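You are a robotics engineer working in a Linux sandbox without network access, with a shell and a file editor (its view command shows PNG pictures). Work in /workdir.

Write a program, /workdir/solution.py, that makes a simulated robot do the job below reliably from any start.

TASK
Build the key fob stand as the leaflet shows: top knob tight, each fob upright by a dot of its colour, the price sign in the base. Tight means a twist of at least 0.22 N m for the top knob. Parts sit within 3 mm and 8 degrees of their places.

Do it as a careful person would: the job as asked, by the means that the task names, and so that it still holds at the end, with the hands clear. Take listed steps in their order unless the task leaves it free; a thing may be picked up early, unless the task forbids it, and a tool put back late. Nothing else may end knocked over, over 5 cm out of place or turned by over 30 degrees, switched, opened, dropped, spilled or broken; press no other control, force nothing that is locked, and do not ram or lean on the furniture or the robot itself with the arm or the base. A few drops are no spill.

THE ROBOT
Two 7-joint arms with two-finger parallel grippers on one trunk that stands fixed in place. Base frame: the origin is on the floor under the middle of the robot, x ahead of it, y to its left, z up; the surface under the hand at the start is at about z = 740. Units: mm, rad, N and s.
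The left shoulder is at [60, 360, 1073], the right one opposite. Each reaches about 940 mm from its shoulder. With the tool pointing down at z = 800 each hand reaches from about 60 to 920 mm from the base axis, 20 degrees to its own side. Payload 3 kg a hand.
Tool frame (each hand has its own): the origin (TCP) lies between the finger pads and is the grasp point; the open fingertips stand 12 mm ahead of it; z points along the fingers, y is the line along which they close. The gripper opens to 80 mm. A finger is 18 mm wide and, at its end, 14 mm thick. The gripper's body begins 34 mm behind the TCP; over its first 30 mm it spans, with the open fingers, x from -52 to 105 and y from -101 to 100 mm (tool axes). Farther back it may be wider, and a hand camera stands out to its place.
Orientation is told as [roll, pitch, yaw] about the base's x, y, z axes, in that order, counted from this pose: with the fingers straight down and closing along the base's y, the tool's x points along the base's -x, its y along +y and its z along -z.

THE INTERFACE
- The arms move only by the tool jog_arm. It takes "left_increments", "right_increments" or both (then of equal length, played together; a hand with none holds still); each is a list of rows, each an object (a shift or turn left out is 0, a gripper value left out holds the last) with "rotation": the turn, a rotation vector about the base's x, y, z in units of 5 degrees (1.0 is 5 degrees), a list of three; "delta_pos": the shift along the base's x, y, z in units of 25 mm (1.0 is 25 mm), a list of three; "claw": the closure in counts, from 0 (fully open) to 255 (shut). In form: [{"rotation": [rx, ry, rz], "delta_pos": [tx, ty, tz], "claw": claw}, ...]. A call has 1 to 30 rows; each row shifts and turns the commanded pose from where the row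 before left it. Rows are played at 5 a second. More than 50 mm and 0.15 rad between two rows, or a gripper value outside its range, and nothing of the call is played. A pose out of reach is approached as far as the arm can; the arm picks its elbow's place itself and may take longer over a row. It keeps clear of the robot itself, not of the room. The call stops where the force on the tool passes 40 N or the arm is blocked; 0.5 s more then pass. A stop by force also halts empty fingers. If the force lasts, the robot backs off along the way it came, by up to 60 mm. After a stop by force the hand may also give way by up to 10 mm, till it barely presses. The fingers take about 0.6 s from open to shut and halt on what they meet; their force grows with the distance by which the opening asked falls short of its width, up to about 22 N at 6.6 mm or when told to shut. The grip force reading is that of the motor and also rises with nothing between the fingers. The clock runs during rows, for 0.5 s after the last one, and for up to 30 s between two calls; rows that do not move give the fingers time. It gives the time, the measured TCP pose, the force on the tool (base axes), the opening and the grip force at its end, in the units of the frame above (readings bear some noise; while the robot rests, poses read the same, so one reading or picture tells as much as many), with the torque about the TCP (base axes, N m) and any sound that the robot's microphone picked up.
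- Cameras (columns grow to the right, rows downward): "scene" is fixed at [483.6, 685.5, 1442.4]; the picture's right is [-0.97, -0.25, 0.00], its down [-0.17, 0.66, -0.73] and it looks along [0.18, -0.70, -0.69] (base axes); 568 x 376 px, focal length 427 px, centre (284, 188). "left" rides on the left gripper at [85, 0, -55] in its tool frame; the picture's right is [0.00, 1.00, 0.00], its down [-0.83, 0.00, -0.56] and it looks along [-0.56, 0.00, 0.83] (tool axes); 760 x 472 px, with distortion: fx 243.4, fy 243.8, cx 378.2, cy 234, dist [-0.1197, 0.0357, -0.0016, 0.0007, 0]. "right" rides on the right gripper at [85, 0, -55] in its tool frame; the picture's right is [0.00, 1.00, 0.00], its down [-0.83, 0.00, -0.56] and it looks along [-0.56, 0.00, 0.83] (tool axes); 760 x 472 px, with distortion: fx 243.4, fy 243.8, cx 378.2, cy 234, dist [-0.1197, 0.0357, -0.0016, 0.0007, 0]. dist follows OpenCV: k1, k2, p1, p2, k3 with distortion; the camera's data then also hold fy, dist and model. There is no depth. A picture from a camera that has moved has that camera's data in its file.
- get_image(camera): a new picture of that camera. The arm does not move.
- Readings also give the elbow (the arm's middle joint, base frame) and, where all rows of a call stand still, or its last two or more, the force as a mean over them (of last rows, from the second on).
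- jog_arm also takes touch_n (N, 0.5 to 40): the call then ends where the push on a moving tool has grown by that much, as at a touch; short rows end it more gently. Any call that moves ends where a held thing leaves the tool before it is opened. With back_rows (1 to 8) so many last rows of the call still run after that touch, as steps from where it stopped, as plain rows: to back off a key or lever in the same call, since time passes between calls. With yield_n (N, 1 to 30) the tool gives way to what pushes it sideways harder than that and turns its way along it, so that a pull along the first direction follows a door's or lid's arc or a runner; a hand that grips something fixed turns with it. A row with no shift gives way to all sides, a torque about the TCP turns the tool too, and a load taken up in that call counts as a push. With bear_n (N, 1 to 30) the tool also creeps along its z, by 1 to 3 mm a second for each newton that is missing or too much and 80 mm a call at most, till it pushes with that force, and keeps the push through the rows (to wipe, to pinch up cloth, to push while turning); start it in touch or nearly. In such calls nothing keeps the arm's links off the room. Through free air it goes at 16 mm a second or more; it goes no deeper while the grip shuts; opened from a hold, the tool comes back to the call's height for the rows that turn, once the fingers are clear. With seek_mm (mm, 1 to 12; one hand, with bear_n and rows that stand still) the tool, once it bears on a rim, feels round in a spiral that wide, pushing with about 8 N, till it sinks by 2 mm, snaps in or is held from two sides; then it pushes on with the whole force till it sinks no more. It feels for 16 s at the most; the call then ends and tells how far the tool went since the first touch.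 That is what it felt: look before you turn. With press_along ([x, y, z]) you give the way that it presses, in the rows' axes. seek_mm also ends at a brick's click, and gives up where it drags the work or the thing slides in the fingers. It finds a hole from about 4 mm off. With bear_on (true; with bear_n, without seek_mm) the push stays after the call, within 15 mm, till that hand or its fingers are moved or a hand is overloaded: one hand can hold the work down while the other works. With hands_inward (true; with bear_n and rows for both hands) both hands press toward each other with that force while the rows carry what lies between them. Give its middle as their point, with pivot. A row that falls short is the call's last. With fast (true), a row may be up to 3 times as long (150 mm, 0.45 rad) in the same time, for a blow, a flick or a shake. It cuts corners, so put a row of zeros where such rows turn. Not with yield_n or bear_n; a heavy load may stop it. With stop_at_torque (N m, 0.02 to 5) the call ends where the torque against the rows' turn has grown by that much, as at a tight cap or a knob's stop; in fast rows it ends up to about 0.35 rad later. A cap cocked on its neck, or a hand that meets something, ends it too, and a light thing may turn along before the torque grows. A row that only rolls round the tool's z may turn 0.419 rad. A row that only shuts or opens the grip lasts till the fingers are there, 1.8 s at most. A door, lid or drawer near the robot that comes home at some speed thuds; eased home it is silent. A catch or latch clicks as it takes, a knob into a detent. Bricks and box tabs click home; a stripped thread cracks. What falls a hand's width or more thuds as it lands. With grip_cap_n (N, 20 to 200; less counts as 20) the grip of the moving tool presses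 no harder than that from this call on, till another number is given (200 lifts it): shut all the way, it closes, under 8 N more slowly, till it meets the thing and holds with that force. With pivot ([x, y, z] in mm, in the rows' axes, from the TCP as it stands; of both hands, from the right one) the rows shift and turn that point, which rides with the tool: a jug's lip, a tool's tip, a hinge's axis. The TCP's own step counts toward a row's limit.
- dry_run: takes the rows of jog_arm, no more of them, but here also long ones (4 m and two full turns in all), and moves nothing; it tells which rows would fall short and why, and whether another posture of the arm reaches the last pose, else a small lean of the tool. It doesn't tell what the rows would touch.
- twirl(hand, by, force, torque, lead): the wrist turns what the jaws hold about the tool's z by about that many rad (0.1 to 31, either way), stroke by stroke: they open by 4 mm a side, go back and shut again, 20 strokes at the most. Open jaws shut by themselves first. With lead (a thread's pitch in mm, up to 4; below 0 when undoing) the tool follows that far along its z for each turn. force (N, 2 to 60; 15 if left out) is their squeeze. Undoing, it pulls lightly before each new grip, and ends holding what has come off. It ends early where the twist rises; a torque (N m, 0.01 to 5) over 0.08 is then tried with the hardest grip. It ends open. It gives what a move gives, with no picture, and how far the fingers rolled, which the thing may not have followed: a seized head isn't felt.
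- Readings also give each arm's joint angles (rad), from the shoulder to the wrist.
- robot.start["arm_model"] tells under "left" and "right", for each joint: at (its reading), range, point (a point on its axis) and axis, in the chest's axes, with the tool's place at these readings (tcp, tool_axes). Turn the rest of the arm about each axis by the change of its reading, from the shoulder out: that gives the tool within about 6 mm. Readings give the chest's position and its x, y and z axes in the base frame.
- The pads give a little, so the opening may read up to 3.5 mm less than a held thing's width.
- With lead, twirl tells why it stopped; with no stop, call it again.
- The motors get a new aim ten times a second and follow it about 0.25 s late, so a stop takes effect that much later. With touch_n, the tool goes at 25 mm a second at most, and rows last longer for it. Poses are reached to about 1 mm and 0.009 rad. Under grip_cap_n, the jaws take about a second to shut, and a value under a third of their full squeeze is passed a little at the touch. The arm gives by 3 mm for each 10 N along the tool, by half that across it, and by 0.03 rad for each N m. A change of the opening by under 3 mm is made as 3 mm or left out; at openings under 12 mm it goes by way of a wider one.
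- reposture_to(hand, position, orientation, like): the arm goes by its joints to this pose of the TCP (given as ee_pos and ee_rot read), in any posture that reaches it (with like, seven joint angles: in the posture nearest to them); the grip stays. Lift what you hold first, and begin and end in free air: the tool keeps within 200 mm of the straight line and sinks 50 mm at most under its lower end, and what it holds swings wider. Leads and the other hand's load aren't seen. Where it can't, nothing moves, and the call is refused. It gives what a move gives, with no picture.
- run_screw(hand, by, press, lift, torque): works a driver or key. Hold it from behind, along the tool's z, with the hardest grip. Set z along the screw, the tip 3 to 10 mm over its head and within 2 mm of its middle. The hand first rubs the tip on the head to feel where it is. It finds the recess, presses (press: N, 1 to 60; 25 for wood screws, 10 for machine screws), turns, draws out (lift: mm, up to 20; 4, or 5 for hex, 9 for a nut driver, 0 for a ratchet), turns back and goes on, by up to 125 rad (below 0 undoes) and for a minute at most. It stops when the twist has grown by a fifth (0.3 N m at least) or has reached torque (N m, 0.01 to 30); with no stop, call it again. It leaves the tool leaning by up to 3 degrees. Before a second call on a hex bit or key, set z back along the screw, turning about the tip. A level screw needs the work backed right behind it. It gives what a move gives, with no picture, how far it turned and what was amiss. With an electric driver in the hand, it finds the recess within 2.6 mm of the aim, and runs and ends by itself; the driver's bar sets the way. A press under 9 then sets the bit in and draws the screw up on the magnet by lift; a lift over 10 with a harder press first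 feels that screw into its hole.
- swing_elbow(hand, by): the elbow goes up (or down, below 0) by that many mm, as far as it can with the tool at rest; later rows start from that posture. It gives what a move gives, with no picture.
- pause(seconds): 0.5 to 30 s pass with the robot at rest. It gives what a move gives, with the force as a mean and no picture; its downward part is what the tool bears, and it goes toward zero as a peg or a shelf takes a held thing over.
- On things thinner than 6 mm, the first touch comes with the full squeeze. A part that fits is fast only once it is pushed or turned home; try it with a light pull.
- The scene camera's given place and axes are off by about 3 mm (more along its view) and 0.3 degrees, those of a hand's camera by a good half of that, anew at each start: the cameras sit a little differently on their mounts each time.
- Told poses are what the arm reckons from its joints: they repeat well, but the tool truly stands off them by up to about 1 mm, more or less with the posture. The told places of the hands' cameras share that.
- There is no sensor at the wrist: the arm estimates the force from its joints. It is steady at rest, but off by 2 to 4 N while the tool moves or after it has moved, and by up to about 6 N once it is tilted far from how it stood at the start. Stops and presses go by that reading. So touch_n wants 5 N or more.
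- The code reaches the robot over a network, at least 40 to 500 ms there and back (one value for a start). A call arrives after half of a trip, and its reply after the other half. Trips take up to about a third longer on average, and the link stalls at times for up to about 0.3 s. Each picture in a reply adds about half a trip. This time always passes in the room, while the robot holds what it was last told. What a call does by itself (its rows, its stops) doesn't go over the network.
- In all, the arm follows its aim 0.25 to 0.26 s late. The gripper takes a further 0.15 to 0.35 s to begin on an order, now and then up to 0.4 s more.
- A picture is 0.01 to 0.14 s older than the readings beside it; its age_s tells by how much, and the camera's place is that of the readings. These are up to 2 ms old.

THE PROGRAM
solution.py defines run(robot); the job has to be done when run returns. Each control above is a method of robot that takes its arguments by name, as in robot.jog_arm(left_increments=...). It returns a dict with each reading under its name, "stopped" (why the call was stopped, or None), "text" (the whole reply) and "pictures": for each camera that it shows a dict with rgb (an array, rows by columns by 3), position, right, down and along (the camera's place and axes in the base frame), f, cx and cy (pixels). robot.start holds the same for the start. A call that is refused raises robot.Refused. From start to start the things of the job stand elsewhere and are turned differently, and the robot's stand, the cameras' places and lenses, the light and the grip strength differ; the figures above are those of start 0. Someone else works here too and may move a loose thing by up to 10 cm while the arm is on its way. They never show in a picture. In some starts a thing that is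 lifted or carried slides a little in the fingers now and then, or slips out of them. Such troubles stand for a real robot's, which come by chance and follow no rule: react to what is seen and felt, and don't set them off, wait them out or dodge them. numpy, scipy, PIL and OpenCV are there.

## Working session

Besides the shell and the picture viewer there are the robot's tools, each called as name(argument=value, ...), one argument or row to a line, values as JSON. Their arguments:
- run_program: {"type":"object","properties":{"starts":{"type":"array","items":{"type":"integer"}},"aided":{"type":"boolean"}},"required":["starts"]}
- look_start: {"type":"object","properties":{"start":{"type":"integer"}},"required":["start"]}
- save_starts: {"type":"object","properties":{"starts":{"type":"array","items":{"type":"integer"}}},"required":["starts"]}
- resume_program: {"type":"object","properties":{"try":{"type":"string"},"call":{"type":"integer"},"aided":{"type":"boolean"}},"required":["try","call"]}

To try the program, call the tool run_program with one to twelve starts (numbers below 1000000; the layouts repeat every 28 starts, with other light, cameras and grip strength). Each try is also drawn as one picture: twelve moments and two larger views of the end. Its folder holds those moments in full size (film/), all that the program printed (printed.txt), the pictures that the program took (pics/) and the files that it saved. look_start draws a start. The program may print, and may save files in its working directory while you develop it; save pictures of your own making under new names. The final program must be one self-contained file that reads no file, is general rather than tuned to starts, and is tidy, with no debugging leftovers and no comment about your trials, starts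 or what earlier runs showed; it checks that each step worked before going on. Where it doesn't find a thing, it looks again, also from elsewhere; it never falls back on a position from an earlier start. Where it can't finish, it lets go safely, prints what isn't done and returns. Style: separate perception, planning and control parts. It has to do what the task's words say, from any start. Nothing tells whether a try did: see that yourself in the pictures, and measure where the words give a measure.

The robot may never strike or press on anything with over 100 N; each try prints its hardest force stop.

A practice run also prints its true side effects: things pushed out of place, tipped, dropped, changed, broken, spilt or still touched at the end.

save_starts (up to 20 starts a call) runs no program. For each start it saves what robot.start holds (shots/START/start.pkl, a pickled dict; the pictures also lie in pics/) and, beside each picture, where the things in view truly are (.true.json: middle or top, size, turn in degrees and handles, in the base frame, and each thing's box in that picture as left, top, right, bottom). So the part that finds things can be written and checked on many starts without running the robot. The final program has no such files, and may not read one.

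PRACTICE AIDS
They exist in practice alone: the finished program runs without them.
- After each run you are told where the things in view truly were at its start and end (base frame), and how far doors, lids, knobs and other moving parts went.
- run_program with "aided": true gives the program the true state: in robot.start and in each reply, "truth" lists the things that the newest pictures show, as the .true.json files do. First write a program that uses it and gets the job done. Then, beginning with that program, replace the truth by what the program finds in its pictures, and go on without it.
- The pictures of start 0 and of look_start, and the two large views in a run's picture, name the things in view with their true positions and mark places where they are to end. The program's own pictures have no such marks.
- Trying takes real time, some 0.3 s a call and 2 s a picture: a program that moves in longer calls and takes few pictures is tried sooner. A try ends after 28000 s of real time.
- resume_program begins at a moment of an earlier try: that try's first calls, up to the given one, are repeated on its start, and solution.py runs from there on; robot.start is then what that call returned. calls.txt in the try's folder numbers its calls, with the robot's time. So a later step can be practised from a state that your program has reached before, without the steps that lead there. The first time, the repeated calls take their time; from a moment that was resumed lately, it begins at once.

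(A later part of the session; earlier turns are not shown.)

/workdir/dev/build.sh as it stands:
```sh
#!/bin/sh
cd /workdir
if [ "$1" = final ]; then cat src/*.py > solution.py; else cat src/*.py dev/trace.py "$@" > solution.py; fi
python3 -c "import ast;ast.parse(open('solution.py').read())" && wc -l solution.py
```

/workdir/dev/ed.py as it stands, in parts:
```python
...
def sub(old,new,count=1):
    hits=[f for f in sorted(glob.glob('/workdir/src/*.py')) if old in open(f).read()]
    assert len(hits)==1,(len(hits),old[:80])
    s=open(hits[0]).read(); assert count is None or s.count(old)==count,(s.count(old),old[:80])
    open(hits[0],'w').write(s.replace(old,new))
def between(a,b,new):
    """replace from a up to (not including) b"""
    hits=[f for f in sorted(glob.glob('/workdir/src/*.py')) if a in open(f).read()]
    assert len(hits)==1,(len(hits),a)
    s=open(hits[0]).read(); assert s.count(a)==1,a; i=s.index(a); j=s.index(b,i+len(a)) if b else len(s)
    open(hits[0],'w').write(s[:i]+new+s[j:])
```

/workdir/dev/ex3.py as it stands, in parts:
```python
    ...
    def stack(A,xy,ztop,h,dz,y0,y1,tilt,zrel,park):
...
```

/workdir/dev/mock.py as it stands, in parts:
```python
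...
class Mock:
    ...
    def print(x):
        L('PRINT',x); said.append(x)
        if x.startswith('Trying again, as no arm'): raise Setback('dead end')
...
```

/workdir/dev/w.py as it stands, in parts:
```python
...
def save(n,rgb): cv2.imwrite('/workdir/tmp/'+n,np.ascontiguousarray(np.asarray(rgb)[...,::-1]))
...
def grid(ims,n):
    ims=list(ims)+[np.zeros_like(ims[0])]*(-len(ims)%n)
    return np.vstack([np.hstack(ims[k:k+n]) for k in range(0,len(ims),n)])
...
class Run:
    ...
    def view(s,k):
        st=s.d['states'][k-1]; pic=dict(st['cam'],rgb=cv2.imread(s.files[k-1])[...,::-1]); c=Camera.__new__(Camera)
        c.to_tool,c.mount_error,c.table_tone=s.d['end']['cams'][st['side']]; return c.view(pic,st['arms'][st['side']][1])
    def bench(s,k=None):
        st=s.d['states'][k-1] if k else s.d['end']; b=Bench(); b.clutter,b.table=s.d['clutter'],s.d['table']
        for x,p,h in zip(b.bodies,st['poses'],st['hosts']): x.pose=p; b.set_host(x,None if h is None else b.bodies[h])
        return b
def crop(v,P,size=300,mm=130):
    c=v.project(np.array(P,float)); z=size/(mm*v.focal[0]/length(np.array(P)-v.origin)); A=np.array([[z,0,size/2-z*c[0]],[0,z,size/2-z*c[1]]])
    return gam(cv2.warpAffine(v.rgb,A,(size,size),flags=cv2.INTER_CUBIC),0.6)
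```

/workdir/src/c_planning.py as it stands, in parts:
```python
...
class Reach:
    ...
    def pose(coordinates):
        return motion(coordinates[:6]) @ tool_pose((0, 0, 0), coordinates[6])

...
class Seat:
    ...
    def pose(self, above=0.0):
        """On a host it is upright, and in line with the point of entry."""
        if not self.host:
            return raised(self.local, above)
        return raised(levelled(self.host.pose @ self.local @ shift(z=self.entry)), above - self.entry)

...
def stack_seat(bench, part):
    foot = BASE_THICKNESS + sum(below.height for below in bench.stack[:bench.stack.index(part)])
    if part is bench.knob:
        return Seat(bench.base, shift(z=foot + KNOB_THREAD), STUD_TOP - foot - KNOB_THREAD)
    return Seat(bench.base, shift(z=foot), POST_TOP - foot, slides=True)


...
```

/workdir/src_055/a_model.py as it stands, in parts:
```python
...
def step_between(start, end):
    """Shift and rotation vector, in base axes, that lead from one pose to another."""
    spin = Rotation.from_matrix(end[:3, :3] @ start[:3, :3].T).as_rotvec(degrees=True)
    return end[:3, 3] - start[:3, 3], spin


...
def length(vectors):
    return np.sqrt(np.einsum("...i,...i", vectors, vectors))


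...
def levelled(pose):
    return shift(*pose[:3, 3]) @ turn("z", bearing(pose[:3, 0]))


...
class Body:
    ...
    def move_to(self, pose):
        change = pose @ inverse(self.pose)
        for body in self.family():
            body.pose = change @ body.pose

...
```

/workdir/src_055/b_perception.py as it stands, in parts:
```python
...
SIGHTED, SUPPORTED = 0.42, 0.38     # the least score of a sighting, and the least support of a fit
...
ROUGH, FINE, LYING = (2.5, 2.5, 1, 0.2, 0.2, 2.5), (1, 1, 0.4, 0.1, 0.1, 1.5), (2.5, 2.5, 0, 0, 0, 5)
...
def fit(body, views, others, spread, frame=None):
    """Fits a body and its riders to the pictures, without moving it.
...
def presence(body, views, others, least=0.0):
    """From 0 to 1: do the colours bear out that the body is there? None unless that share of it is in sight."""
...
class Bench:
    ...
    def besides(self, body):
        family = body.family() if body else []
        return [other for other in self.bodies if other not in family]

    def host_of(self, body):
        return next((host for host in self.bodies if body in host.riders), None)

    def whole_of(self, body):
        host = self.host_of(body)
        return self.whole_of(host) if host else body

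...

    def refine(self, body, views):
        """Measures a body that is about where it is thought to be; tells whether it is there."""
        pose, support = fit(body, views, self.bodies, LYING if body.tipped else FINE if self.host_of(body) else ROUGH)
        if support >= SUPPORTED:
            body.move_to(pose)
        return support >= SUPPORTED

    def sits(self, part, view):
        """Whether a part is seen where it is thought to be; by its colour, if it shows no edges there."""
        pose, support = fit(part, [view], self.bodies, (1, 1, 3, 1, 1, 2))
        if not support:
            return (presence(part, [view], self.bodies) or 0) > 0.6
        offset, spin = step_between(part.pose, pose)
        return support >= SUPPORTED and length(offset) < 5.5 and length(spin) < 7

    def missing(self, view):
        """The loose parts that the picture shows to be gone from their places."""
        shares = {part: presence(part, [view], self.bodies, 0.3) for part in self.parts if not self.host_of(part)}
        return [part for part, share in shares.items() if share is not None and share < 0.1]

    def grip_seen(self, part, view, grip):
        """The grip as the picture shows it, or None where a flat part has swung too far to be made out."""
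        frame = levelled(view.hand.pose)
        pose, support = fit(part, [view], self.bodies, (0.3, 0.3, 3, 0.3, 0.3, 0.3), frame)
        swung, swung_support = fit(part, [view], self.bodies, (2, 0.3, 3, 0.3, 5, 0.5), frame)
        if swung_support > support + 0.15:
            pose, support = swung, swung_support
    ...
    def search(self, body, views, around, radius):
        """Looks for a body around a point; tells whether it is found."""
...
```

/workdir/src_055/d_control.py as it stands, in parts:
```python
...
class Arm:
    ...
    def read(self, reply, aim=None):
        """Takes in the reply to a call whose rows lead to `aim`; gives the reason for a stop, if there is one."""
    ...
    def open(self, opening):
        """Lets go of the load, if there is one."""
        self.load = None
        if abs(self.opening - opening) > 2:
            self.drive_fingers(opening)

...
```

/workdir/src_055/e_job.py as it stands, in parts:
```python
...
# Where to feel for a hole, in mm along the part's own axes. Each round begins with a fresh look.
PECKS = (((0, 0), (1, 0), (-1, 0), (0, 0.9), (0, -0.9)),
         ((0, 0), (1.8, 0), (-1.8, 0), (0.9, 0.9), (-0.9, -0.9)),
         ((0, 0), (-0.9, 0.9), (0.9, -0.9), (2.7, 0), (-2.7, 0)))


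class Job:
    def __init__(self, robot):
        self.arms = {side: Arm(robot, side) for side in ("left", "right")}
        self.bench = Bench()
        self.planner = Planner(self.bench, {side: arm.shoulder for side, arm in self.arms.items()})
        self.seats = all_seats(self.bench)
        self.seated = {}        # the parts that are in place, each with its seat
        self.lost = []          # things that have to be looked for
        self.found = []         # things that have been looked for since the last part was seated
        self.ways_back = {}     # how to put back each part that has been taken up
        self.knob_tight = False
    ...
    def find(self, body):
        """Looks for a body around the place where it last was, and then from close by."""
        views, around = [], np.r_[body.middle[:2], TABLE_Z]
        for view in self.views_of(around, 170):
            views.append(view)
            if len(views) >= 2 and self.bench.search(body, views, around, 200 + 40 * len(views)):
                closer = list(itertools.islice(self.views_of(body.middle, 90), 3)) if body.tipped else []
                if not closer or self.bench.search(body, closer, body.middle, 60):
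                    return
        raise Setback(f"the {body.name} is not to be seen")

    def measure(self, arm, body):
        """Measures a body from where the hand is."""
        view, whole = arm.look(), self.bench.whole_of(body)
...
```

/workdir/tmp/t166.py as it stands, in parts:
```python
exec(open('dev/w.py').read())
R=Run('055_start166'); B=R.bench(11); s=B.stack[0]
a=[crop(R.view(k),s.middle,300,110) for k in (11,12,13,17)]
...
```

```bash
cd /workdir; grep -n "long sleeve" runs/055_start174/log.txt | head -20 | cut -c1-220; wc -l runs/055_start174/log.txt
```

```text
25:  22    40  = better_spot [short sleeve,large tier,long sleeve,..6] -> None
53:  40    84  = better_spot [large tier,long sleeve,small tier,..5] -> None
92:  69   137  = better_spot [long sleeve,small tier,orange sleeve,..4] -> [756.6  69.3]
111:  83   173  = better_spot [long sleeve,small tier,orange sleeve,..4] -> [667.3 258. ]
130:  97   218  = better_spot [long sleeve,small tier,orange sleeve,..4] -> None
131:  99   218  = choose -> T(left long sleeve c7.7 pick[ 911.9  142.   788.    -0.    38.  -165. ] place[ 667.6  257.1  918.4    0.    38.  -126.8] drop59)
136: 103   240  fit refine long sleeve pic 20 [912.8 143.8 738.5   0.    0.   -0. ] d [ 0.9   1.81 -1.49  0.02  0.03 -0.  ] sup 0.82 pres 0.82
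145: 109   254  fit grip_seen long sleeve pic 21 [668.3 257.1 961.5   0.5  -0.1  38.1] d [ 0.04 -0.06 -1.31  0.47 -0.08  0.  ] sup 0.54 pres 
146: 109   254  fit grip_seen long sleeve pic 21 [668.1 257.  958.1   0.9  -2.1  38.1] d [-0.17  0.04 -4.7   0.39 -2.17  0.08] sup 0.58 pres 
178: 134   287  fit grip_seen long sleeve pic 22 [667.9 257.1 961.5   0.4  -0.2  38.3] d [-0.12 -0.02 -0.9   0.4  -0.01  0.  ] sup 0.54 pres 
179: 134   287  fit grip_seen long sleeve pic 22 [667.8 257.1 960.2   0.7  -0.9  38.3] d [-0.24  0.01 -2.2   0.48 -0.78  0.04] sup 0.58 pres 
213: 161   322  fit grip_seen long sleeve pic 23 [667.2 256.6 961.    0.6   0.1  38. ] d [-0.56 -0.09 -0.82  0.44  0.25  0.  ] sup 0.54 pres 
214: 161   322  fit grip_seen long sleeve pic 23 [667.1 256.5 960.6   0.6   0.1  38. ] d [-0.71 -0.08 -1.23  0.45  0.16  0.01] sup 0.54 pres 
246: 187   357  PRINT Trying again, as the long sleeve does not go into its place.
255: 194   373  > find long sleeve
262: 202   386   search long sleeve pic 25 2 True [911.2 143.7 767. ] z [-0.0, -0.0, 1.0] xz 0.00 None
263: 202   386  = better_spot [long sleeve,small tier,orange sleeve,..4] -> None
264: 204   386  = choose -> T(left long sleeve c7.5 pick[ 911.2  143.7  788.     0.    38.  -165.3] place[ 663.7  260.8  919.4    0.    38.  -142. ] drop59)
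269: 208   411  fit refine long sleeve pic 26 [912.  144.3 739.2   0.    0.1  -0.3] d [ 0.76  0.63 -0.85  0.02  0.08  0.  ] sup 0.83 pres 0.95
278: 214   424  fit grip_seen long sleeve pic 27 [664.  260.6 961.2   0.3   0.3  22.9] d [-0.   -0.15 -1.3   0.19 -0.07 -0.  ] sup 0.50 pres 
1756 runs/055_start174/log.txt
```

```bash
cd /workdir; sed -i 's|for f in sorted(glob.glob(s.dir+./pics/\*.png.))|for f in sorted(glob.glob(s.dir+"/pics/*.png"),key=lambda f:(int(f.split("/")[-1].split("_")[0]),f))|' dev/w.py; grep -n "s.files=" dev/w.py | cut -c1-200; W=200 dev/lg 055_start174 69 190 | cut -c1-200
```

```text
56:        s.files=[f for f in sorted(glob.glob(s.dir+"/pics/*.png"),key=lambda f:(int(f.split("/")[-1].split("_")[0]),f)) if not f.split('/')[-1].startswith('000')]
57:        s.files=s.files[len(s.files)-len(s.d['states']):]
69 fit sits large tier pic 15 [786.8 78.1 782.3 -0.2 0.3 -7.4] d [-1.34 0.02 0.11 -0.12 0.29 -0.47] sup 0.90 pres 0.99
69 = better_spot [long sleeve,small tier,orange sleeve,..4] -> [756.6 69.3]
70 > shift_stand left H([0. 0. 184.] z[0.3 0. -1.] w14+14) [756.6 69.3 738.2 0.3 0.5 -6.9]
73 fit refine base pic 16 [785.1 79.6 738.4 0.2 0.7 -7.3] d [-1.53 0.29 0.16 -0.03 0.21 -0.46] sup 0.85 pres 0.90
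75 = feel [785.1 79.6 922.4 0. -15. -7.3] -> 0.84
78 = feel [755.9 68.4 920.2 0.3 -15.1 -7.] -> 2.10
83 fit refine base pic 17 [757.3 68. 737.3 0.1 0.4 -6.7] d [0.74 -1.34 -0.94 -0.19 -0.1 0.15] sup 0.86 pres 0.91
83 = better_spot [long sleeve,small tier,orange sleeve,..4] -> [667.3 258.]
84 > shift_stand left H([0. 0. 184.] z[0 -0.7 -0.7] w14+14) [667.3 258. 737.3 0.1 0.4 -6.7]
86 fit refine base pic 18 [756.4 68.8 738.3 0.4 0.6 -7.1] d [-0.93 0.84 1.07 0.33 0.25 -0.4] sup 0.83 pres 0.70
88 = feel [756.4 68.8 922.3 0. -45. -97.1] -> -0.14
91 = feel [668.6 259.1 919.2 -0.5 -45.2 -96.4] -> 3.40
97 fit refine base pic 19 [667.2 257.3 737.1 0.1 0.1 -6.8] d [-0.15 -0.68 -0.16 -0.1 -0.21 -0.09] sup 0.85 pres 0.87
99 = choose -> T(left long sleeve c7.7 pick[911.9 142. 788. 0 38. -165.] place[667.6 257.1 918.4 0. 38. -126.8] drop59)
103 fit refine long sleeve pic 20 [912.8 143.8 738.5 0. 0. -0.] d [0.9 1.81 -1.49 0.02 0.03 -0.] sup 0.82 pres 0.82
105 = feel [912.8 143.8 786.5 0. 38. -165.] -> -0.31
109 fit refine base pic 21 [665.6 259.9 737.5 0. -0.1 -7.1] d [-1.54 2.6 0.42 -0.06 -0.22 -0.31] sup 0.88 pres 0.85
109 fit grip_seen long sleeve pic 21 [668.3 257.1 961.5 0.5 -0.1 38.1] d [0.04 -0.06 -1.31 0.47 -0.08 0.] sup 0.54 pres 
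109 fit grip_seen long sleeve pic 21 [668.1 257. 958.1 0.9 -2.1 38.1] d [-0.17 0.04 -4.7 0.39 -2.17 0.08] sup 0.58 pres 
111 jog l 13 {t6.0} [666.2 259. 985.9] [0.5 38.2 -126.6] F [1.1 -0.7 -0.3] Tz 0.18 w 31.7 STOP 11  touch
113 jog l 5 {t6.0} [666. 258.4 985.4] [0.4 37.9 -126.8] F [2.9 -2. 0.3] Tz 0.29 w 31.7 STOP 4  touch
113 = feel [665.3 259.8 973.2 0. 38. -127.1] -> 12.18
116 jog l 6 {t6.0} [666.5 260.3 986.3] [0.6 38. -126.8] F [1.8 -1.2 1.1] Tz 0.15 w 31.7 STOP 4  touch
116 = feel [666.1 260.4 973.2 0. 38. -127.1] -> 13.08
119 jog l 6 {t6.0} [664.1 259.4 987.3] [0. 38.1 -127.2] F [1.6 -0.4 1.] Tz 0.26 w 31.7 STOP 4  touch
121 jog l 6 {t6.0} [664. 259.2 987.4] [0.2 38.2 -127.1] F [1.3 -0.1 -0.4] Tz 0.23 w 31.7 STOP 3  touch
121 = feel [664.5 259.2 973.2 0. 38. -127.1] -> 14.18
124 jog l 6 {t6.0} [664.6 260.8 987.2] [0.1 37.7 -127.1] F [0.7 -0.4 0.2] Tz 0.21 w 31.7 STOP 3  touch
126 jog l 6 {t6.0} [664.8 260.5 987.1] [0. 37.8 -127.2] F [1.4 -0.5 0.3] Tz 0.23 w 31.7 STOP 3  touch
126 = feel [664.7 260.5 973.2 0. 38. -127.1] -> 13.88
129 jog l 6 {t6.0} [666.3 258.4 984.5] [0.1 37.8 -127.1] F [2.6 -1.3 0.4] Tz 0.11 w 31.7 STOP 5  touch
131 jog l 5 {t6.0} [666.4 258.1 984.6] [0. 37.9 -127.2] F [1.5 -0.9 0.7] Tz 0.27 w 31.7 STOP 4  touch
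131 = feel [665.8 259.1 973.2 0. 38. -127.1] -> 11.38
134 fit refine base pic 22 [665. 260.5 738. 0 -0.2 -7.] d [-0.61 0.62 0.45 -0.05 -0.16 0.16] sup 0.89 pres 0.89
134 fit grip_seen long sleeve pic 22 [667.9 257.1 961.5 0.4 -0.2 38.3] d [-0.12 -0.02 -0.9 0.4 -0.01 0.] sup 0.54 pres 
134 fit grip_seen long sleeve pic 22 [667.8 257.1 960.2 0.7 -0.9 38.3] d [-0.24 0.01 -2.2 0.48 -0.78 0.04] sup 0.58 pres 
136 jog l 13 {t6.0} [663.9 260.5 987.] [-0.1 37.8 -126.9] F [1.9 -0.3 0.5] Tz 0.31 w 31.7 STOP 11  touch
138 jog l 6 {t6.0} [664. 260.3 987.3] [-0.1 37.8 -126.9] F [1.1 0.3 0.3] Tz 0.21 w 31.7 STOP 3  touch
138 = feel [664.1 260.6 973.7 0 38. -127.] -> 13.63
141 jog l 6 {t6.0} [665.6 261.8 987.1] [-0.1 37.8 -127.3] F [0.3 -1.4 0.5] Tz 0.28 w 31.7 STOP 4  touch
143 jog l 6 {t6.0} [665.6 261.9 987.1] [-0.1 37.8 -127.3] F [1.6 -0.5 0.2] Tz 0.30 w 31.7 STOP 4  touch
143 = feel [665.5 261.7 973.7 0 38. -127.] -> 13.43
146 jog l 6 {t6.0} [662.9 259.7 987.] [-0.1 38. -127.] F [0.7 -0.4 0.4] Tz 0.27 w 31.7 STOP 4  touch
148 jog l 6 {t6.0} [663. 259.6 986.9] [0. 38. -127.] F [-0.4 -0.3 0.] Tz 0.07 w 31.7 STOP 3  touch
148 = feel [662.7 259.5 973.7 0 38. -127.] -> 13.23
151 jog l 6 {t6.0} [664.3 261.7 987.] [-0.1 38. -127.] F [0.8 -0.7 1.6] Tz 0.15 w 31.7 STOP 4  touch
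153 jog l 6 {t6.0} [664.1 261.6 986.8] [-0.1 38. -127.] F [0.7 -0.8 0.2] Tz 0.24 w 31.7 STOP 4  touch
153 = feel [664.3 261.9 973.7 0 38. -127.] -> 13.13
156 jog l 6 {t6.0} [664.6 258.7 985.7] [0.2 38. -126.9] F [3.7 -1.2 1.4] Tz 0.29 w 31.7 STOP 4  touch
158 jog l 5 {t6.0} [664.3 258.6 985.4] [0.4 38.1 -126.7] F [2.1 -0.2 0.5] Tz 0.18 w 31.7 STOP 3  touch
158 = feel [664. 259.3 973.7 0 38. -127.] -> 11.73
161 fit refine base pic 23 [664.9 260.5 738.1 0 -0.4 -7.] d [-0.08 0 0.09 -0.04 -0.1 -0.03] sup 0.88 pres 0.89
161 fit grip_seen long sleeve pic 23 [667.2 256.6 961. 0.6 0.1 38.] d [-0.56 -0.09 -0.82 0.44 0.25 0.] sup 0.54 pres 
161 fit grip_seen long sleeve pic 23 [667.1 256.5 960.6 0.6 0.1 38.] d [-0.71 -0.08 -1.23 0.45 0.16 0.01] sup 0.54 pres 
163 jog l 13 {t6.0} [663.8 260.4 986.7] [0.2 37.6 -126.9] F [0.9 -1.3 -0.1] Tz 0.31 w 31.7 STOP 11  touch
165 jog l 5 {t6.0} [663.9 260.3 986.8] [0.1 38. -127.] F [1. -0.9 0.7] Tz 0.20 w 31.7 STOP 3  touch
165 = feel [663.7 260.7 973.8 0. 38. -127.] -> 13.04
168 jog l 6 {t6.0} [662.3 260.4 986.9] [0.1 38. -127.] F [0.8 -0.6 0.1] Tz 0.27 w 31.7 STOP 4  touch
170 jog l 6 {t6.0} [662.2 260.3 987.] [0.1 38. -127.] F [1.1 -0.3 0.5] Tz 0.29 w 31.7 STOP 3  touch
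170 = feel [662.4 260.9 973.8 0. 38. -127.] -> 13.24
173 jog l 6 {t6.0} [664.6 260.7 986.7] [0.1 38. -127.] F [0.8 -0.7 1.] Tz 0.21 w 31.7 STOP 4  touch
175 jog l 5 {t6.0} [664.6 260.7 986.9] [0.1 38. -127.] F [1.3 -1.1 0.2] Tz 0.31 w 31.7 STOP 3  touch
175 = feel [664.9 260.6 973.8 0. 38. -127.] -> 13.14
178 jog l 6 {t6.0} [666.3 262. 986.5] [0.1 38. -127.] F [1.6 -0.6 0.8] Tz 0.39 w 31.7 STOP 4  touch
180 jog l 5 {t6.0} [665.7 262.6 986.9] [0.1 38. -127.] F [0.9 -0.4 -0.1] Tz 0.26 w 31.7 STOP 3  touch
180 = feel [665.8 262.4 973.8 0. 38. -127.] -> 13.14
183 jog l 6 {t6.0} [661.2 259.1 986.9] [-0.5 38.1 -127.4] F [-0.1 0.6 0.6] Tz 0.17 w 31.7 STOP 4  touch
185 jog l 6 {t6.0} [661.1 259. 986.9] [-0.5 38.1 -127.3] F [0.5 -0.3 0.1] Tz 0.14 w 31.7 STOP 3  touch
185 = feel [661.5 259.1 973.8 0. 38. -127.] -> 13.14
187 PRINT Trying again, as the long sleeve does not go into its place.
190 jog l 7 {t6.0} [913.4 144. 786.3] [0.1 37.8 -164.7] F [0.8 -0.1 0.4] Tz 0.00 w 31.7 STOP 7  touch
```

```bash
cd /workdir; cat > tmp/pk.py <<'E'
import glob,re,collections
C=collections.defaultdict(collections.Counter); ex=[]
for f in sorted(glob.glob('runs/0[45][0-9]_start*/log.txt')):
    if int(f.split('/')[1][:3])<41: continue
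    cur=None;lefts=[]
    for l in open(f):
        m=re.search(r'fit grip_seen (.*?) pic',l)
        if m: 
            if cur!=m.group(1): lefts=[]
            cur=m.group(1)
        elif cur and '= feel' in l:
            v=float(l.split('->')[-1]); rim=lefts[-1] if lefts else 0; lefts.append(v)
            if v<max(7,min(rim-3,11)):
                k=cur if 'fob' not in cur else 'fob'; C[k][len(lefts)]+=1
                if len(lefts)>1 and k not in('fob','sign'): ex.append((f.split('/')[1],k,lefts))
                cur=None
        elif cur and 'PRINT' in l:
            if 'does not go' in l: C[cur if 'fob' not in cur else 'fob']['fail']+=1
            cur=None
for k,v in C.items(): print(k,dict(v))
for e in ex: print(e)
E
python3 tmp/pk.py | cut -c1-200; cat > tmp/t.py <<'E'
exec(open('/workdir/dev/w.py').read())
for n in range(164,176):
    R=Run('055_start%d'%n); print(n,{k:v[1] for k,v in R.d['end']['cams'].items()})
E
python3 tmp/t.py
```

```text
short sleeve {1: 73, 3: 1}
large tier {1: 62, 2: 7, 3: 3, 4: 1}
long sleeve {1: 66, 3: 3, 2: 2, 'fail': 12}
small tier {1: 70, 3: 2}
orange sleeve {1: 67, 3: 2, 2: 2}
knob {1: 58, 2: 3, 4: 1, 3: 7, 5: 2}
fob {1: 822, 3: 8, 2: 18, 11: 1}
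sign {1: 61, 3: 4, 2: 2, 4: 1, 6: 2}
('041_start102', 'large tier', [7.26, 0.16])
('041_start92', 'large tier', [11.35, -0.05])
('041_start92', 'knob', [8.38, 3.48])
('041_start93', 'knob', [9.13, 8.13, 9.43, 2.63])
('041_start95', 'orange sleeve', [8.66, 8.76, 0.06])
('041_start96', 'knob', [8.77, 9.27, 3.67])
('041_start99', 'knob', [7.74, 8.54, 2.64])
('044_start112', 'large tier', [7.39, 0.29])
('047_start117', 'long sleeve', [9.42, 9.72, -0.68])
('047_start119', 'long sleeve', [10.93, -0.37])
('047_start121', 'knob', [9.11, 4.41])
('048_start130', 'knob', [8.29, 8.69, 2.69])
('048_start132', 'long sleeve', [12.29, 12.29, -0.81])
('048_start133', 'knob', [8.94, 8.84, 8.34, 9.44, 4.04])
('048_start134', 'knob', [7.05, 8.05, 2.35])
('048_start135', 'short sleeve', [10.51, 10.41, -0.59])
('048_start135', 'long sleeve', [9.43, 9.73, 0.03])
('048_start139', 'large tier', [7.16, 7.16, -0.14])
('051_start140', 'large tier', [7.64, -0.16])
('051_start141', 'small tier', [7.83, 9.23, -0.07])
('051_start142', 'large tier', [8.26, -0.94])
('051_start143', 'small tier', [7.07, 7.37, -0.33])
('051_start147', 'large tier', [7.57, -0.43])
('051_start147', 'orange sleeve', [7.43, 0.63])
('051_start148', 'large tier', [8.5, 7.5, 7.8, -0.5])
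('053_start153', 'knob', [7.3, 8.1, 2.4])
('053_start157', 'knob', [7.22, 7.32, 7.32, 8.22, 1.72])
('053_start158', 'orange sleeve', [9.95, 10.05, -0.35])
('053_start161', 'large tier', [8.41, 8.41, 0.41])
('053_start163', 'knob', [7.26, 8.06, 1.96])
('055_start167', 'long sleeve', [9.56, 0.96])
('055_start167', 'knob', [7.72, 2.82])
('055_start168', 'large tier', [7.86, 0.26])
('055_start168', 'knob', [7.71, 8.11, 2.41])
('055_start174', 'large tier', [7.04, 8.04, 0.24])
('055_start175', 'orange sleeve', [7.08, 0.48])
164 {'left': array([-2.32,  0.48,  0.64]), 'right': array([ 0.1 , -1.93, -1.54])}
165 {'left': array([-1.85,  0.17,  2.9 ]), 'right': array([-2.89, -0.14,  3.8 ])}
166 {'left': array([ 0.72, -1.63, -3.49]), 'right': array([-1.07, -1.75,  1.32])}
167 {'left': array([-0.88,  0.01, -2.25]), 'right': array([ 0.41,  0.61, -1.58])}
168 {'left': array([-0.29, -1.85, -0.94]), 'right': array([-1.01, -2.69,  0.85])}
169 {'left': array([-0.  , -1.27, -1.67]), 'right': array([-2.51,  1.75,  2.97])}
170 {'left': array([-1.5 ,  0.03,  0.88]), 'right': array([ 1.16, -2.46, -1.92])}
171 {'left': array([ 0.84, -1.33, -0.61]), 'right': array([ 0.76, -3.02, -0.45])}
172 {'left': array([ 1.43, -0.37, -2.26]), 'right': array([-1.65,  0.32,  3.48])}
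173 {'left': array([ 0.73, -1.92, -0.26]), 'right': array([-0.29, -0.27,  0.17])}
174 {'left': array([ 0.3 , -0.03, -1.73]), 'right': array([-2.42, -2.04,  2.01])}
175 {'left': array([-1.41,  0.75,  0.91]), 'right': array([ 0.03, -0.83,  0.16])}
```

```bash
cd /workdir; cat dev/ed.py; cat > tmp/t.py <<'E'
exec(open('/workdir/dev/w.py').read())
for n in range(164,176):
    R=Run('055_start%d'%n); B=R.bench(9); s=B.stack[0]
    t=replace(s,pose=stack_seat(B,s).pose())
    V=[R.view(k) for k in range(1,9)]
    f=lambda x: None if x is None else round(x,2)
    print(n,[f(presence(t,[v],B.besides(s))) for v in V], f(presence(t,V,B.besides(s))))
R=Run('055_start166')
for k in range(11,24):
    B=R.bench(k); s=B.stack[0]; t=replace(s,pose=stack_seat(B,s).pose()); print(k,f(presence(t,[R.view(k)],B.besides(s))),end='; ')
E
python3 tmp/t.py
```

```text
import glob
def sub(old,new,count=1):
    hits=[f for f in sorted(glob.glob('/workdir/src/*.py')) if old in open(f).read()]
    assert len(hits)==1,(len(hits),old[:80])
    s=open(hits[0]).read(); assert count is None or s.count(old)==count,(s.count(old),old[:80])
    open(hits[0],'w').write(s.replace(old,new))
def between(a,b,new):
    """replace from a up to (not including) b"""
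    hits=[f for f in sorted(glob.glob('/workdir/src/*.py')) if a in open(f).read()]
    assert len(hits)==1,(len(hits),a)
    s=open(hits[0]).read(); assert s.count(a)==1,a; i=s.index(a); j=s.index(b,i+len(a)) if b else len(s)
    open(hits[0],'w').write(s[:i]+new+s[j:])
164 [0.18, 0.17, 0.13, 0.08, 0.12, 0.11, 0.06, 0.12] 0.11
165 [0.15, 0.16, 0.23, 0.13, 0.04, 0.1, None, 0.04] 0.09
166 [0.11, 0.07, 0.13, 0.14, 0.28, 0.27, 0.21, 0.23] 0.17
167 [0.12, 0.27, 0.12, 0.2, 0.02, 0.04, 0.08, 0.05] 0.12
168 [0.27, 0.49, 0.38, 0.26, 0.0, 0.31, 0.11, 0.04] 0.22
169 [0.01, 0.07, 0.17, 0.1, 0.01, 0.28, 0.18, 0.21] 0.13
170 [0.04, 0.11, 0.05, 0.07, 0.11, 0.04, 0.07, 0.1] 0.08
171 [0.26, 0.23, 0.11, 0.15, 0.06, 0.29, 0.08, 0.13] 0.16
172 [0.04, 0.15, 0.07, 0.05, 0.04, 0.02, 0.07, 0.08] 0.06
173 [0.03, 0.09, 0.05, 0.1, 0.07, 0.13, 0.2, 0.11] 0.09
174 [0.06, 0.17, 0.07, 0.17, 0.15, 0.02, 0.12, 0.06] 0.1
175 [0.17, 0.3, 0.45, 0.24, 0.08, 0.03, 0.14, 0.09] 0.15
11 0.96; 12 1.0; 13 0.95; 14 1.0; 15 1.0; 16 0.97; 17 0.96; 18 1.0; 19 1.0; 20 1.0; 21 0.95; 22 0.91; 23 0.99; 
```

```bash
cd /workdir; cat > tmp/e1.py <<'E'
exec(open('/workdir/dev/ed.py').read())
between('''    def refine(self, body, views):''','''    def missing(self, view):''','''    def refine(self, body, views):
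        """Measures a body that is about where it is thought to be; tells whether it is there."""
        spread = LYING if body.tipped else FINE if self.host_of(body) else ROUGH
        if spread is ROUGH:
            body.move_to(levelled(body.pose))
        pose, support = fit(body, views, self.bodies, spread)
        if support >= SUPPORTED:
            body.move_to(pose)
        return support >= SUPPORTED

    def sits(self, part, view):
        """Whether a part is seen where it is thought to be; by its colour, if its edges do not show there."""
        pose, support = fit(part, [view], self.bodies, (1, 1, 3, 1, 1, 2))
        if not support or part.reversible and support < SUPPORTED:
            return (presence(part, [view], self.bodies) or 0) > 0.6
        offset, spin = step_between(part.pose, pose)
        return support >= SUPPORTED and length(offset) < 5.5 and length(spin) < 7

    def found_on_post(self, part, pose, views):
        """A sleeve on wood of its own kind shows no outline, but it hides a piece of the post."""
        if part.reversible and (presence(replace(part, pose=pose), views, self.besides(part)) or 0) > 0.75:
            part.move_to(pose)
            return True
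        return False

''')
sub('''                if not closer or self.bench.search(body, closer, body.middle, 60):
                    return
''','''                if not closer or self.bench.search(body, closer, body.middle, 60):
                    return
            elif len(views) >= 3 and any(self.bench.found_on_post(body, seat.pose(), views)
                                         for seat in self.seats.get(body.name, ())):
                return
''')
between('PECKS = (','''

class Job:''','''PECKS = (((0, 0), (1, 0), (-1, 0), (0, 0.9), (0, -0.9)),
         ((0, 0), (1.8, 0), (-1.8, 0), (0.9, 0.9), (-0.9, -0.9), (0, 2), (0, -2)),
         ((0, 0), (-0.9, 0.9), (0.9, -0.9), (2.7, 0), (-2.7, 0), (0, 3.3), (0, -3.3)),
         ((2, 2), (-2, 2), (-2, -2), (2, -2), (4, 0), (-4, 0), (0, 4.6), (0, -4.6)))
''')
E
python3 tmp/e1.py; python3 dev/lint.py; dev/build.sh
```

```text
ARITY 1104 lean_of(poses).apply(unit((flange - self.shoulder) * (1, 1, 0)))
ARITY 1131 lean.inv().apply(-pose[:3, 0])
undefined set()
foreign attributes Refused T __annotations__ accumulate all any append argmax argmin as_matrix as_rotvec astype copy default_rng extend fromkeys get inv items join max min permutation pop ravel repeat reshape reverse shape solve sum svd tolist transpose
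long []
2506 solution.py
```

run_program(
  starts=[166,174],
)

```text
start 166: the program ran to its end; ended at 1073 s after 495 calls; force stops 0; side effects: none; picture: runs/056_start166/film.png
truly, at the start (base frame, mm): stand base middle [783.0, -149.0, 847.0], turned -107.0 degrees; short sleeve middle [625.0, -117.0, 750.0], turned 84.0 degrees; long sleeve middle [612.0, -207.0, 767.0], turned 72.0 degrees; orange sleeve middle [716.0, 71.0, 762.0], turned 57.0 degrees; large tier middle [882.0, 98.0, 755.0], turned 75.0 degrees; small tier middle [806.0, -350.0, 755.0], turned -80.0 degrees; red key fob middle [586.0, -316.0, 778.0], turned -103.0 degrees; blue key fob middle [572.0, -376.0, 778.0], turned -103.0 degrees; red key fob middle [625.0, -325.0, 778.0], turned -103.0 degrees; blue key fob middle [612.0, -385.0, 778.0], turned -103.0 degrees; red key fob middle [664.0, -333.0, 778.0], turned -103.0 degrees; blue key fob middle [651.0, -394.0, 778.0], turned -103.0 degrees; red key fob middle [703.0, -342.0, 778.0], turned -103.0 degrees; blue key fob middle [690.0, -403.0, 778.0], turned -103.0 degrees; green key fob middle [559.0, -437.0, 778.0], turned -103.0 degrees; green key fob middle [598.0, -446.0, 778.0], turned -103.0 degrees
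truly, at the end (base frame, mm): stand base middle [727.0, -39.0, 847.0], turned -149.0 degrees; long sleeve middle [743.0, -64.0, 841.0], turned 34.0 degrees; orange sleeve middle [742.0, -64.0, 920.0], turned 58.0 degrees; large tier middle [743.0, -65.0, 799.0], turned 31.0 degrees; small tier middle [742.0, -64.0, 883.0], turned -149.0 degrees; red key fob middle [678.0, -104.0, 822.0], turned -59.0 degrees; blue key fob middle [817.0, -83.0, 822.0], turned 76.0 degrees; red key fob middle [703.0, 0.0, 822.0], turned 31.0 degrees; blue key fob middle [724.0, -139.0, 822.0], turned 166.0 degrees; red key fob middle [808.0, -25.0, 822.0], turned -60.0 degrees; blue key fob middle [669.0, -47.0, 822.0], turned 76.0 degrees; red key fob middle [782.0, -130.0, 822.0], turned -149.0 degrees; blue key fob middle [762.0, 9.0, 822.0], turned -14.0 degrees; green key fob middle [708.0, -85.0, 906.0], turned -59.0 degrees; green key fob middle [722.0, -30.0, 906.0], turned 31.0 degrees; green key fob middle [777.0, -43.0, 906.0], turned -59.0 degrees
[495] The key fob stand is built.
calls 495 pics 77 sim 1072.9 real 1278 heard [39, 76]

start 174: the program ran to its end; ended at 1518 s after 635 calls; force stops 0; side effects: none; picture: runs/056_start174/film.png
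truly, at the start (base frame, mm): stand base middle [759.0, 83.0, 847.0], turned -97.0 degrees; short sleeve middle [658.0, 229.0, 750.0], turned -155.0 degrees; long sleeve middle [914.0, 144.0, 767.0], turned 80.0 degrees; orange sleeve middle [584.0, 25.0, 762.0], turned 164.0 degrees; large tier middle [764.0, 379.0, 755.0], turned -87.0 degrees; small tier middle [842.0, -92.0, 755.0], turned -167.0 degrees; red key fob middle [610.0, -101.0, 778.0], turned -87.0 degrees; blue key fob middle [613.0, -163.0, 778.0], turned -87.0 degrees; red key fob middle [650.0, -98.0, 778.0], turned -87.0 degrees; blue key fob middle [653.0, -160.0, 778.0], turned -87.0 degrees; red key fob middle [690.0, -96.0, 778.0], turned -87.0 degrees; blue key fob middle [693.0, -158.0, 778.0], turned -87.0 degrees; red key fob middle [729.0, -94.0, 778.0], turned -87.0 degrees; blue key fob middle [733.0, -156.0, 778.0], turned -87.0 degrees; green key fob middle [616.0, -224.0, 778.0], turned -87.0 degrees; green key fob middle [656.0, -222.0, 778.0], turned -87.0 degrees
truly, at the end (base frame, mm): stand base middle [693.0, 73.0, 847.0], turned 21.0 degrees; long sleeve middle [682.0, 100.0, 841.0], turned -110.0 degrees; orange sleeve middle [683.0, 100.0, 920.0], turned -67.0 degrees; large tier middle [683.0, 100.0, 799.0], turned 21.0 degrees; small tier middle [682.0, 100.0, 883.0], turned -69.0 degrees; red key fob middle [612.0, 74.0, 822.0], turned -69.0 degrees; blue key fob middle [652.0, 31.0, 822.0], turned -24.0 degrees; red key fob middle [698.0, 134.0, 803.0], turned -114.0 degrees; blue key fob middle [713.0, 170.0, 822.0], turned -24.0 degrees; red key fob middle [709.0, 29.0, 822.0], turned 21.0 degrees; blue key fob middle [752.0, 69.0, 822.0], turned -114.0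 degrees; red key fob middle [656.0, 171.0, 822.0], turned -159.0 degrees; blue key fob middle [614.0, 132.0, 822.0], turned -114.0 degrees; green key fob middle [696.0, 63.0, 906.0], turned 21.0 degrees; green key fob middle [668.0, 137.0, 906.0], turned -159.0 degrees; green key fob middle [645.0, 86.0, 906.0], turned 111.0 degrees
[291] red fob has slipped from the fingers.
[320] base has slipped from the fingers.
[338] red fob has slipped from the fingers.
[635] The key fob stand is built.
calls 635 pics 95 sim 1518.2 real 1691 heard [37, 58]
```

```bash
cd /workdir; W=190 dev/lg 056_start174 280 420 | grep -v "grip_seen\|= feel" | cut -c1-190
```

```text
281 rep r 0 [390.1 -540.4 1080.2] [-0.1 -0.2 -0.1] F [1.7 -1.8 -0.2] Tz 0.00 w 42.1 
283 = choose -> T(left red fob c12.2 pick[689.6 -96.5 783. 0.1 -24.1 2.8] place[672.5 69.8 826.6 0. -24. -9.8] drop0)
286 fit refine rack pic 42 [671.7 -159.7 738.7 0.1 0.2 3.2] d [-1.04 -0.35 -1.17 0.06 0.19 0.36] sup 0.78 pres 0.91
286 fit refine red fob pic 42 [688.9 -96.6 742.2 0.1 0.2 3.3] d [0.67 0.16 -0.53 -0.01 0. 0.13] sup 0.76 pres 0.95
291 jog l 12 [639.9 -47.9 800.8] [-0.1 -24.1 3.5] F [0.2 -0.2 0.] Tz 0.06 w 11.9 STOP 4  the held thing left the tool; the commanded pose is now the measured one 
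291 PRINT Trying again, as the red fob has slipped from the fingers.
291 > find red fob
300 search red fob pic 44 2 True [719.8 -54.3 751.] z [0.99, 0.13, -0.06] xz 0.82 None
309 search red fob pic 47 3 True [720.2 -53.6 750.6] z [0.99, 0.12, -0.04] xz 0.83 None
309 = choose -> None
309 = choose -> None
309 = choose -> None
309 = choose -> None
309 = stand_goal red fob -> [717. 206.8 740. 0. 0. -9.7]
312 > shift_stand left H([0 0.5 219.] z[0. 0. -1.] w36+14) [717. 206.8 740. 0. 0. -9.7]
315 fit refine base pic 48 [745.4 55.5 738. 0 0.4 -9.6] d [-1.67 -1.32 -1.48 0.03 0.44 0.09] sup 0.81 pres 0.42
320 jog l 1 [716.7 211.3 971.3] [0. 0. -68.6] F [-1.4 1.9 1.9] Tz -0.07 w 0.0 STOP 1  the held thing left the tool; the commanded pose is now the measured one 
320 PRINT Trying again, as the base has slipped from the fingers.
320 > find base
327 search base pic 50 2 True [726.6 186.1 847.5] z [-0.0, 0.0, 1.0] xz 0.00 None
327 = choose -> None
329 = choose -> T(left red fob c15.5 pick[719.9 -47.5 759.7 -2.6 -18.6 -82.5] place[610. 10. 754.4 0. 15. -150.] drop0)H([10.9 0 34.] z[-1. -0.3 -0.] w68+14 shallow) relay
332 fit refine red fob pic 51 [685.9 -57.1 752. 94.4 -56.3 93.7] d [-0.58 0.44 0 0. 0. 0.61] sup 0.42 pres 0.84
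338 jog l 18 [618.4 1.8 768.7] [6.5 6.8 -132.2] F [0. 0. 0.4] Tz 0.02 w 56.9 STOP 14  the held thing left the tool; the commanded pose is now the measured one 
338 PRINT Trying again, as the red fob has slipped from the fingers.
338 > find red fob
346 search red fob pic 53 2 True [624.5 -19.8 743.5] z [0.9, -0.43, 0.0] xz -1.00 None
355 search red fob pic 56 3 True [624.4 -19.4 743.5] z [0.9, -0.43, 0.0] xz -1.00 None
357 = choose -> T(right red fob c6.5 pick[620.8 -17.7 755.3 0 45. -25.5] place[640.2 200. 818.1 0. -45. -9.1] drop0)H([-11.8 0. 30.] z[0.7 0. -0.7] w28+14 shallow)
360 fit refine red fob pic 57 [593.3 -4.7 743.5 25.5 90. 0.] d [-0.43 0.12 0 0. 0. -0.04] sup 0.82 pres 0.98
362 jog r 19 {t6.0} [620.2 -17.4 755.2] [-0.3 45.1 -25.8] F [3. 1.3 -2.8] Tz 0.20 w 42.1 STOP 19  touch
364 jog r 4 {t6.0} [620.8 -17.3 755.2] [-0.3 45.1 -25.8] F [3.1 1.2 -2.7] Tz 0.20 w 41.8 STOP 4  touch
369 fit refine base pic 58 [727.9 187.3 739.5 0.1 0.2 -9.] d [1.28 1.15 -0.49 0.15 0.16 -0.05] sup 0.74 pres 0.99
369 fit refine large tier pic 58 [728.9 187. 783.5 0.1 0.3 -9.2] d [0.55 -0.12 -0.12 0.03 0.1 -0.05] sup 0.71 pres 0.86
374 fit sits red fob pic 59 [654.1 199.1 787.8 -0.3 0.1 -9.1] d [0.19 0.02 -0.08 -0.29 0.14 0.08] sup 0.85 pres 0.91
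374 = choose -> None
374 = choose -> None
374 = stand_goal red fob -> [677.9 97.3 740. 0. 0. -54.]
377 rep r 0 [390.4 -539.9 1080.1] [-0.1 -0.1 -0.2] F [1.5 0.2 -1.2] Tz 0.10 w 42.1 
378 > shift_stand left H([0.7 -0.5 219.] z[0. 0. -1.] w36+14) [677.9 97.3 740. 0. 0. -54.]
381 fit refine base pic 60 [725.2 186.2 738.1 -0.2 0.6 -9.1] d [-2.7 -1.14 -1.42 -0.08 0.58 -0.12] sup 0.80 pres 0.62
391 fit refine base pic 61 [676.8 96.7 738.1 -0.4 0.3 -53.7] d [-1.1 -0.58 -1.91 0.03 0.47 0.3] sup 0.79 pres 0.85
395 = choose -> T(right red fob c13.2 pick[728.3 -94.6 781.6 0.1 -23.8 3.1] place[722.5 34.5 824.6 0. -24. 126.1] drop0)
398 fit refine rack pic 62 [672.8 -159.2 739.7 0.2 0.1 3.3] d [1.16 0.56 1.05 0.22 0.1 0.16] sup 0.75 pres 0.93
398 fit refine red fob pic 62 [729.5 -94.1 743.5 0.2 0.1 3.4] d [0.39 -0.27 -0.41 0 0. 0.03] sup 0.81 pres 0.96
404 fit refine base pic 63 [678.4 98.4 739.5 0 -0.7 -53.6] d [1.54 1.71 1.39 -0.56 -0.41 0.08] sup 0.74 pres 0.93
404 fit refine large tier pic 63 [678.3 98.3 783.5 -0.1 -0.5 -53.9] d [-0.17 0.22 -0.01 0.06 0.04 -0.11] sup 0.76 pres 0.84
406 jog r 10 {t6.0} [722.8 36.6 826.6] [-0.8 -23.4 126.9] F [1.9 1. 0.5] Tz 0.19 w 27.0 STOP 10  touch
408 jog r 2 {t6.0} [723.3 36.2 826.5] [-0.7 -23.9 126.8] F [1.9 1.5 0.2] Tz 0.13 w 27.0 STOP 2  touch
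411 fit sits red fob pic 64 [722.7 36.7 787.4 0.1 -0.1 126.6] d [-0.32 -0.38 -0.81 0 0.16 0.52] sup 0.88 pres 0.93
415 rep r 0 [390.4 -540.3 1079.9] [-0.1 0. -0.1] F [3. 0.4 -0.6] Tz -0.02 w 42.1 
417 = choose -> T(left blue fob c8.3 pick[613. -162.8 782.8 0.3 -26.9 3.2] place[690. 173.5 825.9 0. -27. -98.9] drop0)
420 fit refine rack pic 65 [672.3 -159.9 738.6 0. 0.2 2.7] d [-0.51 -0.76 -1.17 0. 0.22 -0.62] sup 0.86 pres 0.97
420 fit refine blue fob pic 65 [612.5 -162.8 742.4 0. 0.2 2.4] d [0.06 0 -0.43 0 0. -0.31] sup 0.82 pres 0.89
```

View /workdir/runs/056_start174/film.png

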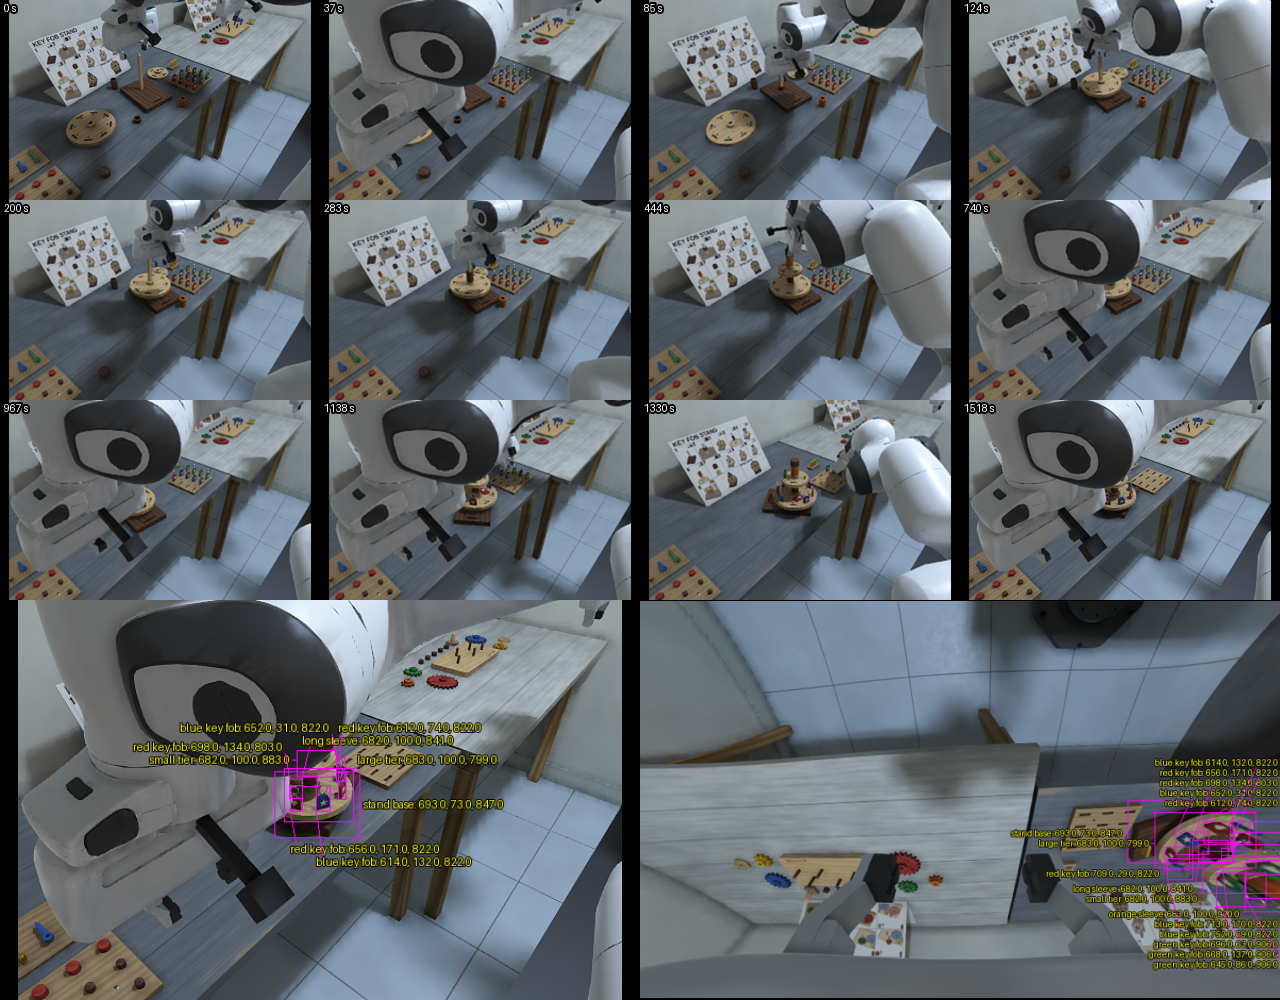

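```bash
cd /workdir; cat > tmp/t.py <<'E'
exec(open('/workdir/dev/w.py').read())
f=lambda x: '-' if x is None else '%.2f'%x
R=Run('056_start174')
for k in list(range(40,66))+list(range(88,96)):
    B=R.bench(k); v=R.view(k)
    print(k,[ (f(presence(p,[v],B.bodies,0.3)),f(presence(p,[v],B.bodies,0.1))) for p in B.fobs[:2] if B.whole_of(p) is B.base],end='; ')
ims=[]
for k in (48,49,50,53,60,61):
    B=R.bench(k+1); ims.append(crop(R.view(k),B.base.middle-[0,0,40],380,260))
save('a.png',grid(ims,3))
E
python3 tmp/t.py; W=200 dev/lg 056_start174 315 321 all
```

```text
40 [('-', '-')]; 41 [('-', '-'), ('0.90', '0.90')]; 42 [('0.87', '0.87'), ('0.82', '0.82')]; 43 [('0.89', '0.89'), ('0.81', '0.81')]; 44 [('-', '-'), ('0.86', '0.86')]; 45 [('-', '-'), ('0.87', '0.87')]; 46 [('-', '-'), ('0.87', '0.87')]; 47 [('-', '-'), ('0.62', '0.62')]; 48 [('0.50', '0.50'), ('-', '-')]; 49 [('0.00', '0.00'), ('0.00', '0.00')]; 50 [('-', '-'), ('0.18', '0.18')]; 51 [('-', '-'), ('-', '-')]; 52 [('0.90', '0.90'), ('0.35', '0.35')]; 53 [('-', '0.51'), ('-', '0.20')]; 54 [('-', '-'), ('-', '-')]; 55 [('-', '-'), ('-', '0.29')]; 56 [('-', '-'), ('0.09', '0.09')]; 57 [('-', '-'), ('-', '-')]; 58 [('0.86', '0.86'), ('0.00', '0.00')]; 59 [('0.93', '0.93'), ('0.00', '0.00')]; 60 [('0.77', '0.77'), ('-', '-')]; 61 [('-', '0.90'), ('0.01', '0.01')]; 62 [('-', '-'), ('-', '-')]; 63 [('0.78', '0.78'), ('0.00', '0.00')]; 64 [('0.94', '0.94'), ('0.00', '0.00')]; 65 [('0.74', '0.74'), ('-', '-')]; 88 [('-', '-'), ('-', '-')]; 89 [('-', '-'), ('0.01', '0.01')]; 90 [('-', '-'), ('0.03', '0.03')]; 91 [('-', '-'), ('0.00', '0.00')]; 92 [('0.81', '0.81'), ('-', '-')]; 93 [('-', '-'), ('-', '-')]; 94 [('-', '-'), ('-', '-')]; 95 [('-', '-'), ('-', '-')]; 315 pic 48 left
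315 fit refine base pic 48 [745.4 55.5 738. 0 0.4 -9.6] d [-1.67 -1.32 -1.48 0.03 0.44 0.09] sup 0.81 pres 0.42
316 jog l 1 [745.3 56.6 986.5] [0.1 0.2 -68.8] F [-0.5 0.8 1.1] Tz -0.06 w 50.4 
317 jog l 6 {t9} [745.6 56.4 956.9] [-0.1 -0.2 -68.8] F [-1.3 0.6 1.6] Tz 0.05 w 50.4 
317 = feel [745.4 56. 957. 0. 0. -68.7] -> -0.09
318 jog l 1 [745.1 56.2 956.7] [-0.1 -0.1 -68.8] F [-2.7 -0.8 0.9] Tz 0.11 w 36.0 
319 jog l 24 [717.7 207.2 973.2] [0.1 -0.9 -68.8] F [-0.1 -4.4 0.6] Tz 0.12 w 32.4 
320 jog l 1 [716.7 211.3 971.3] [0. 0. -68.6] F [-1.4 1.9 1.9] Tz -0.07 w 0.0 STOP 1  the held thing left the tool; the commanded pose is now the measured one 
320 PRINT Trying again, as the base has slipped from the fingers.
320 > find base
```

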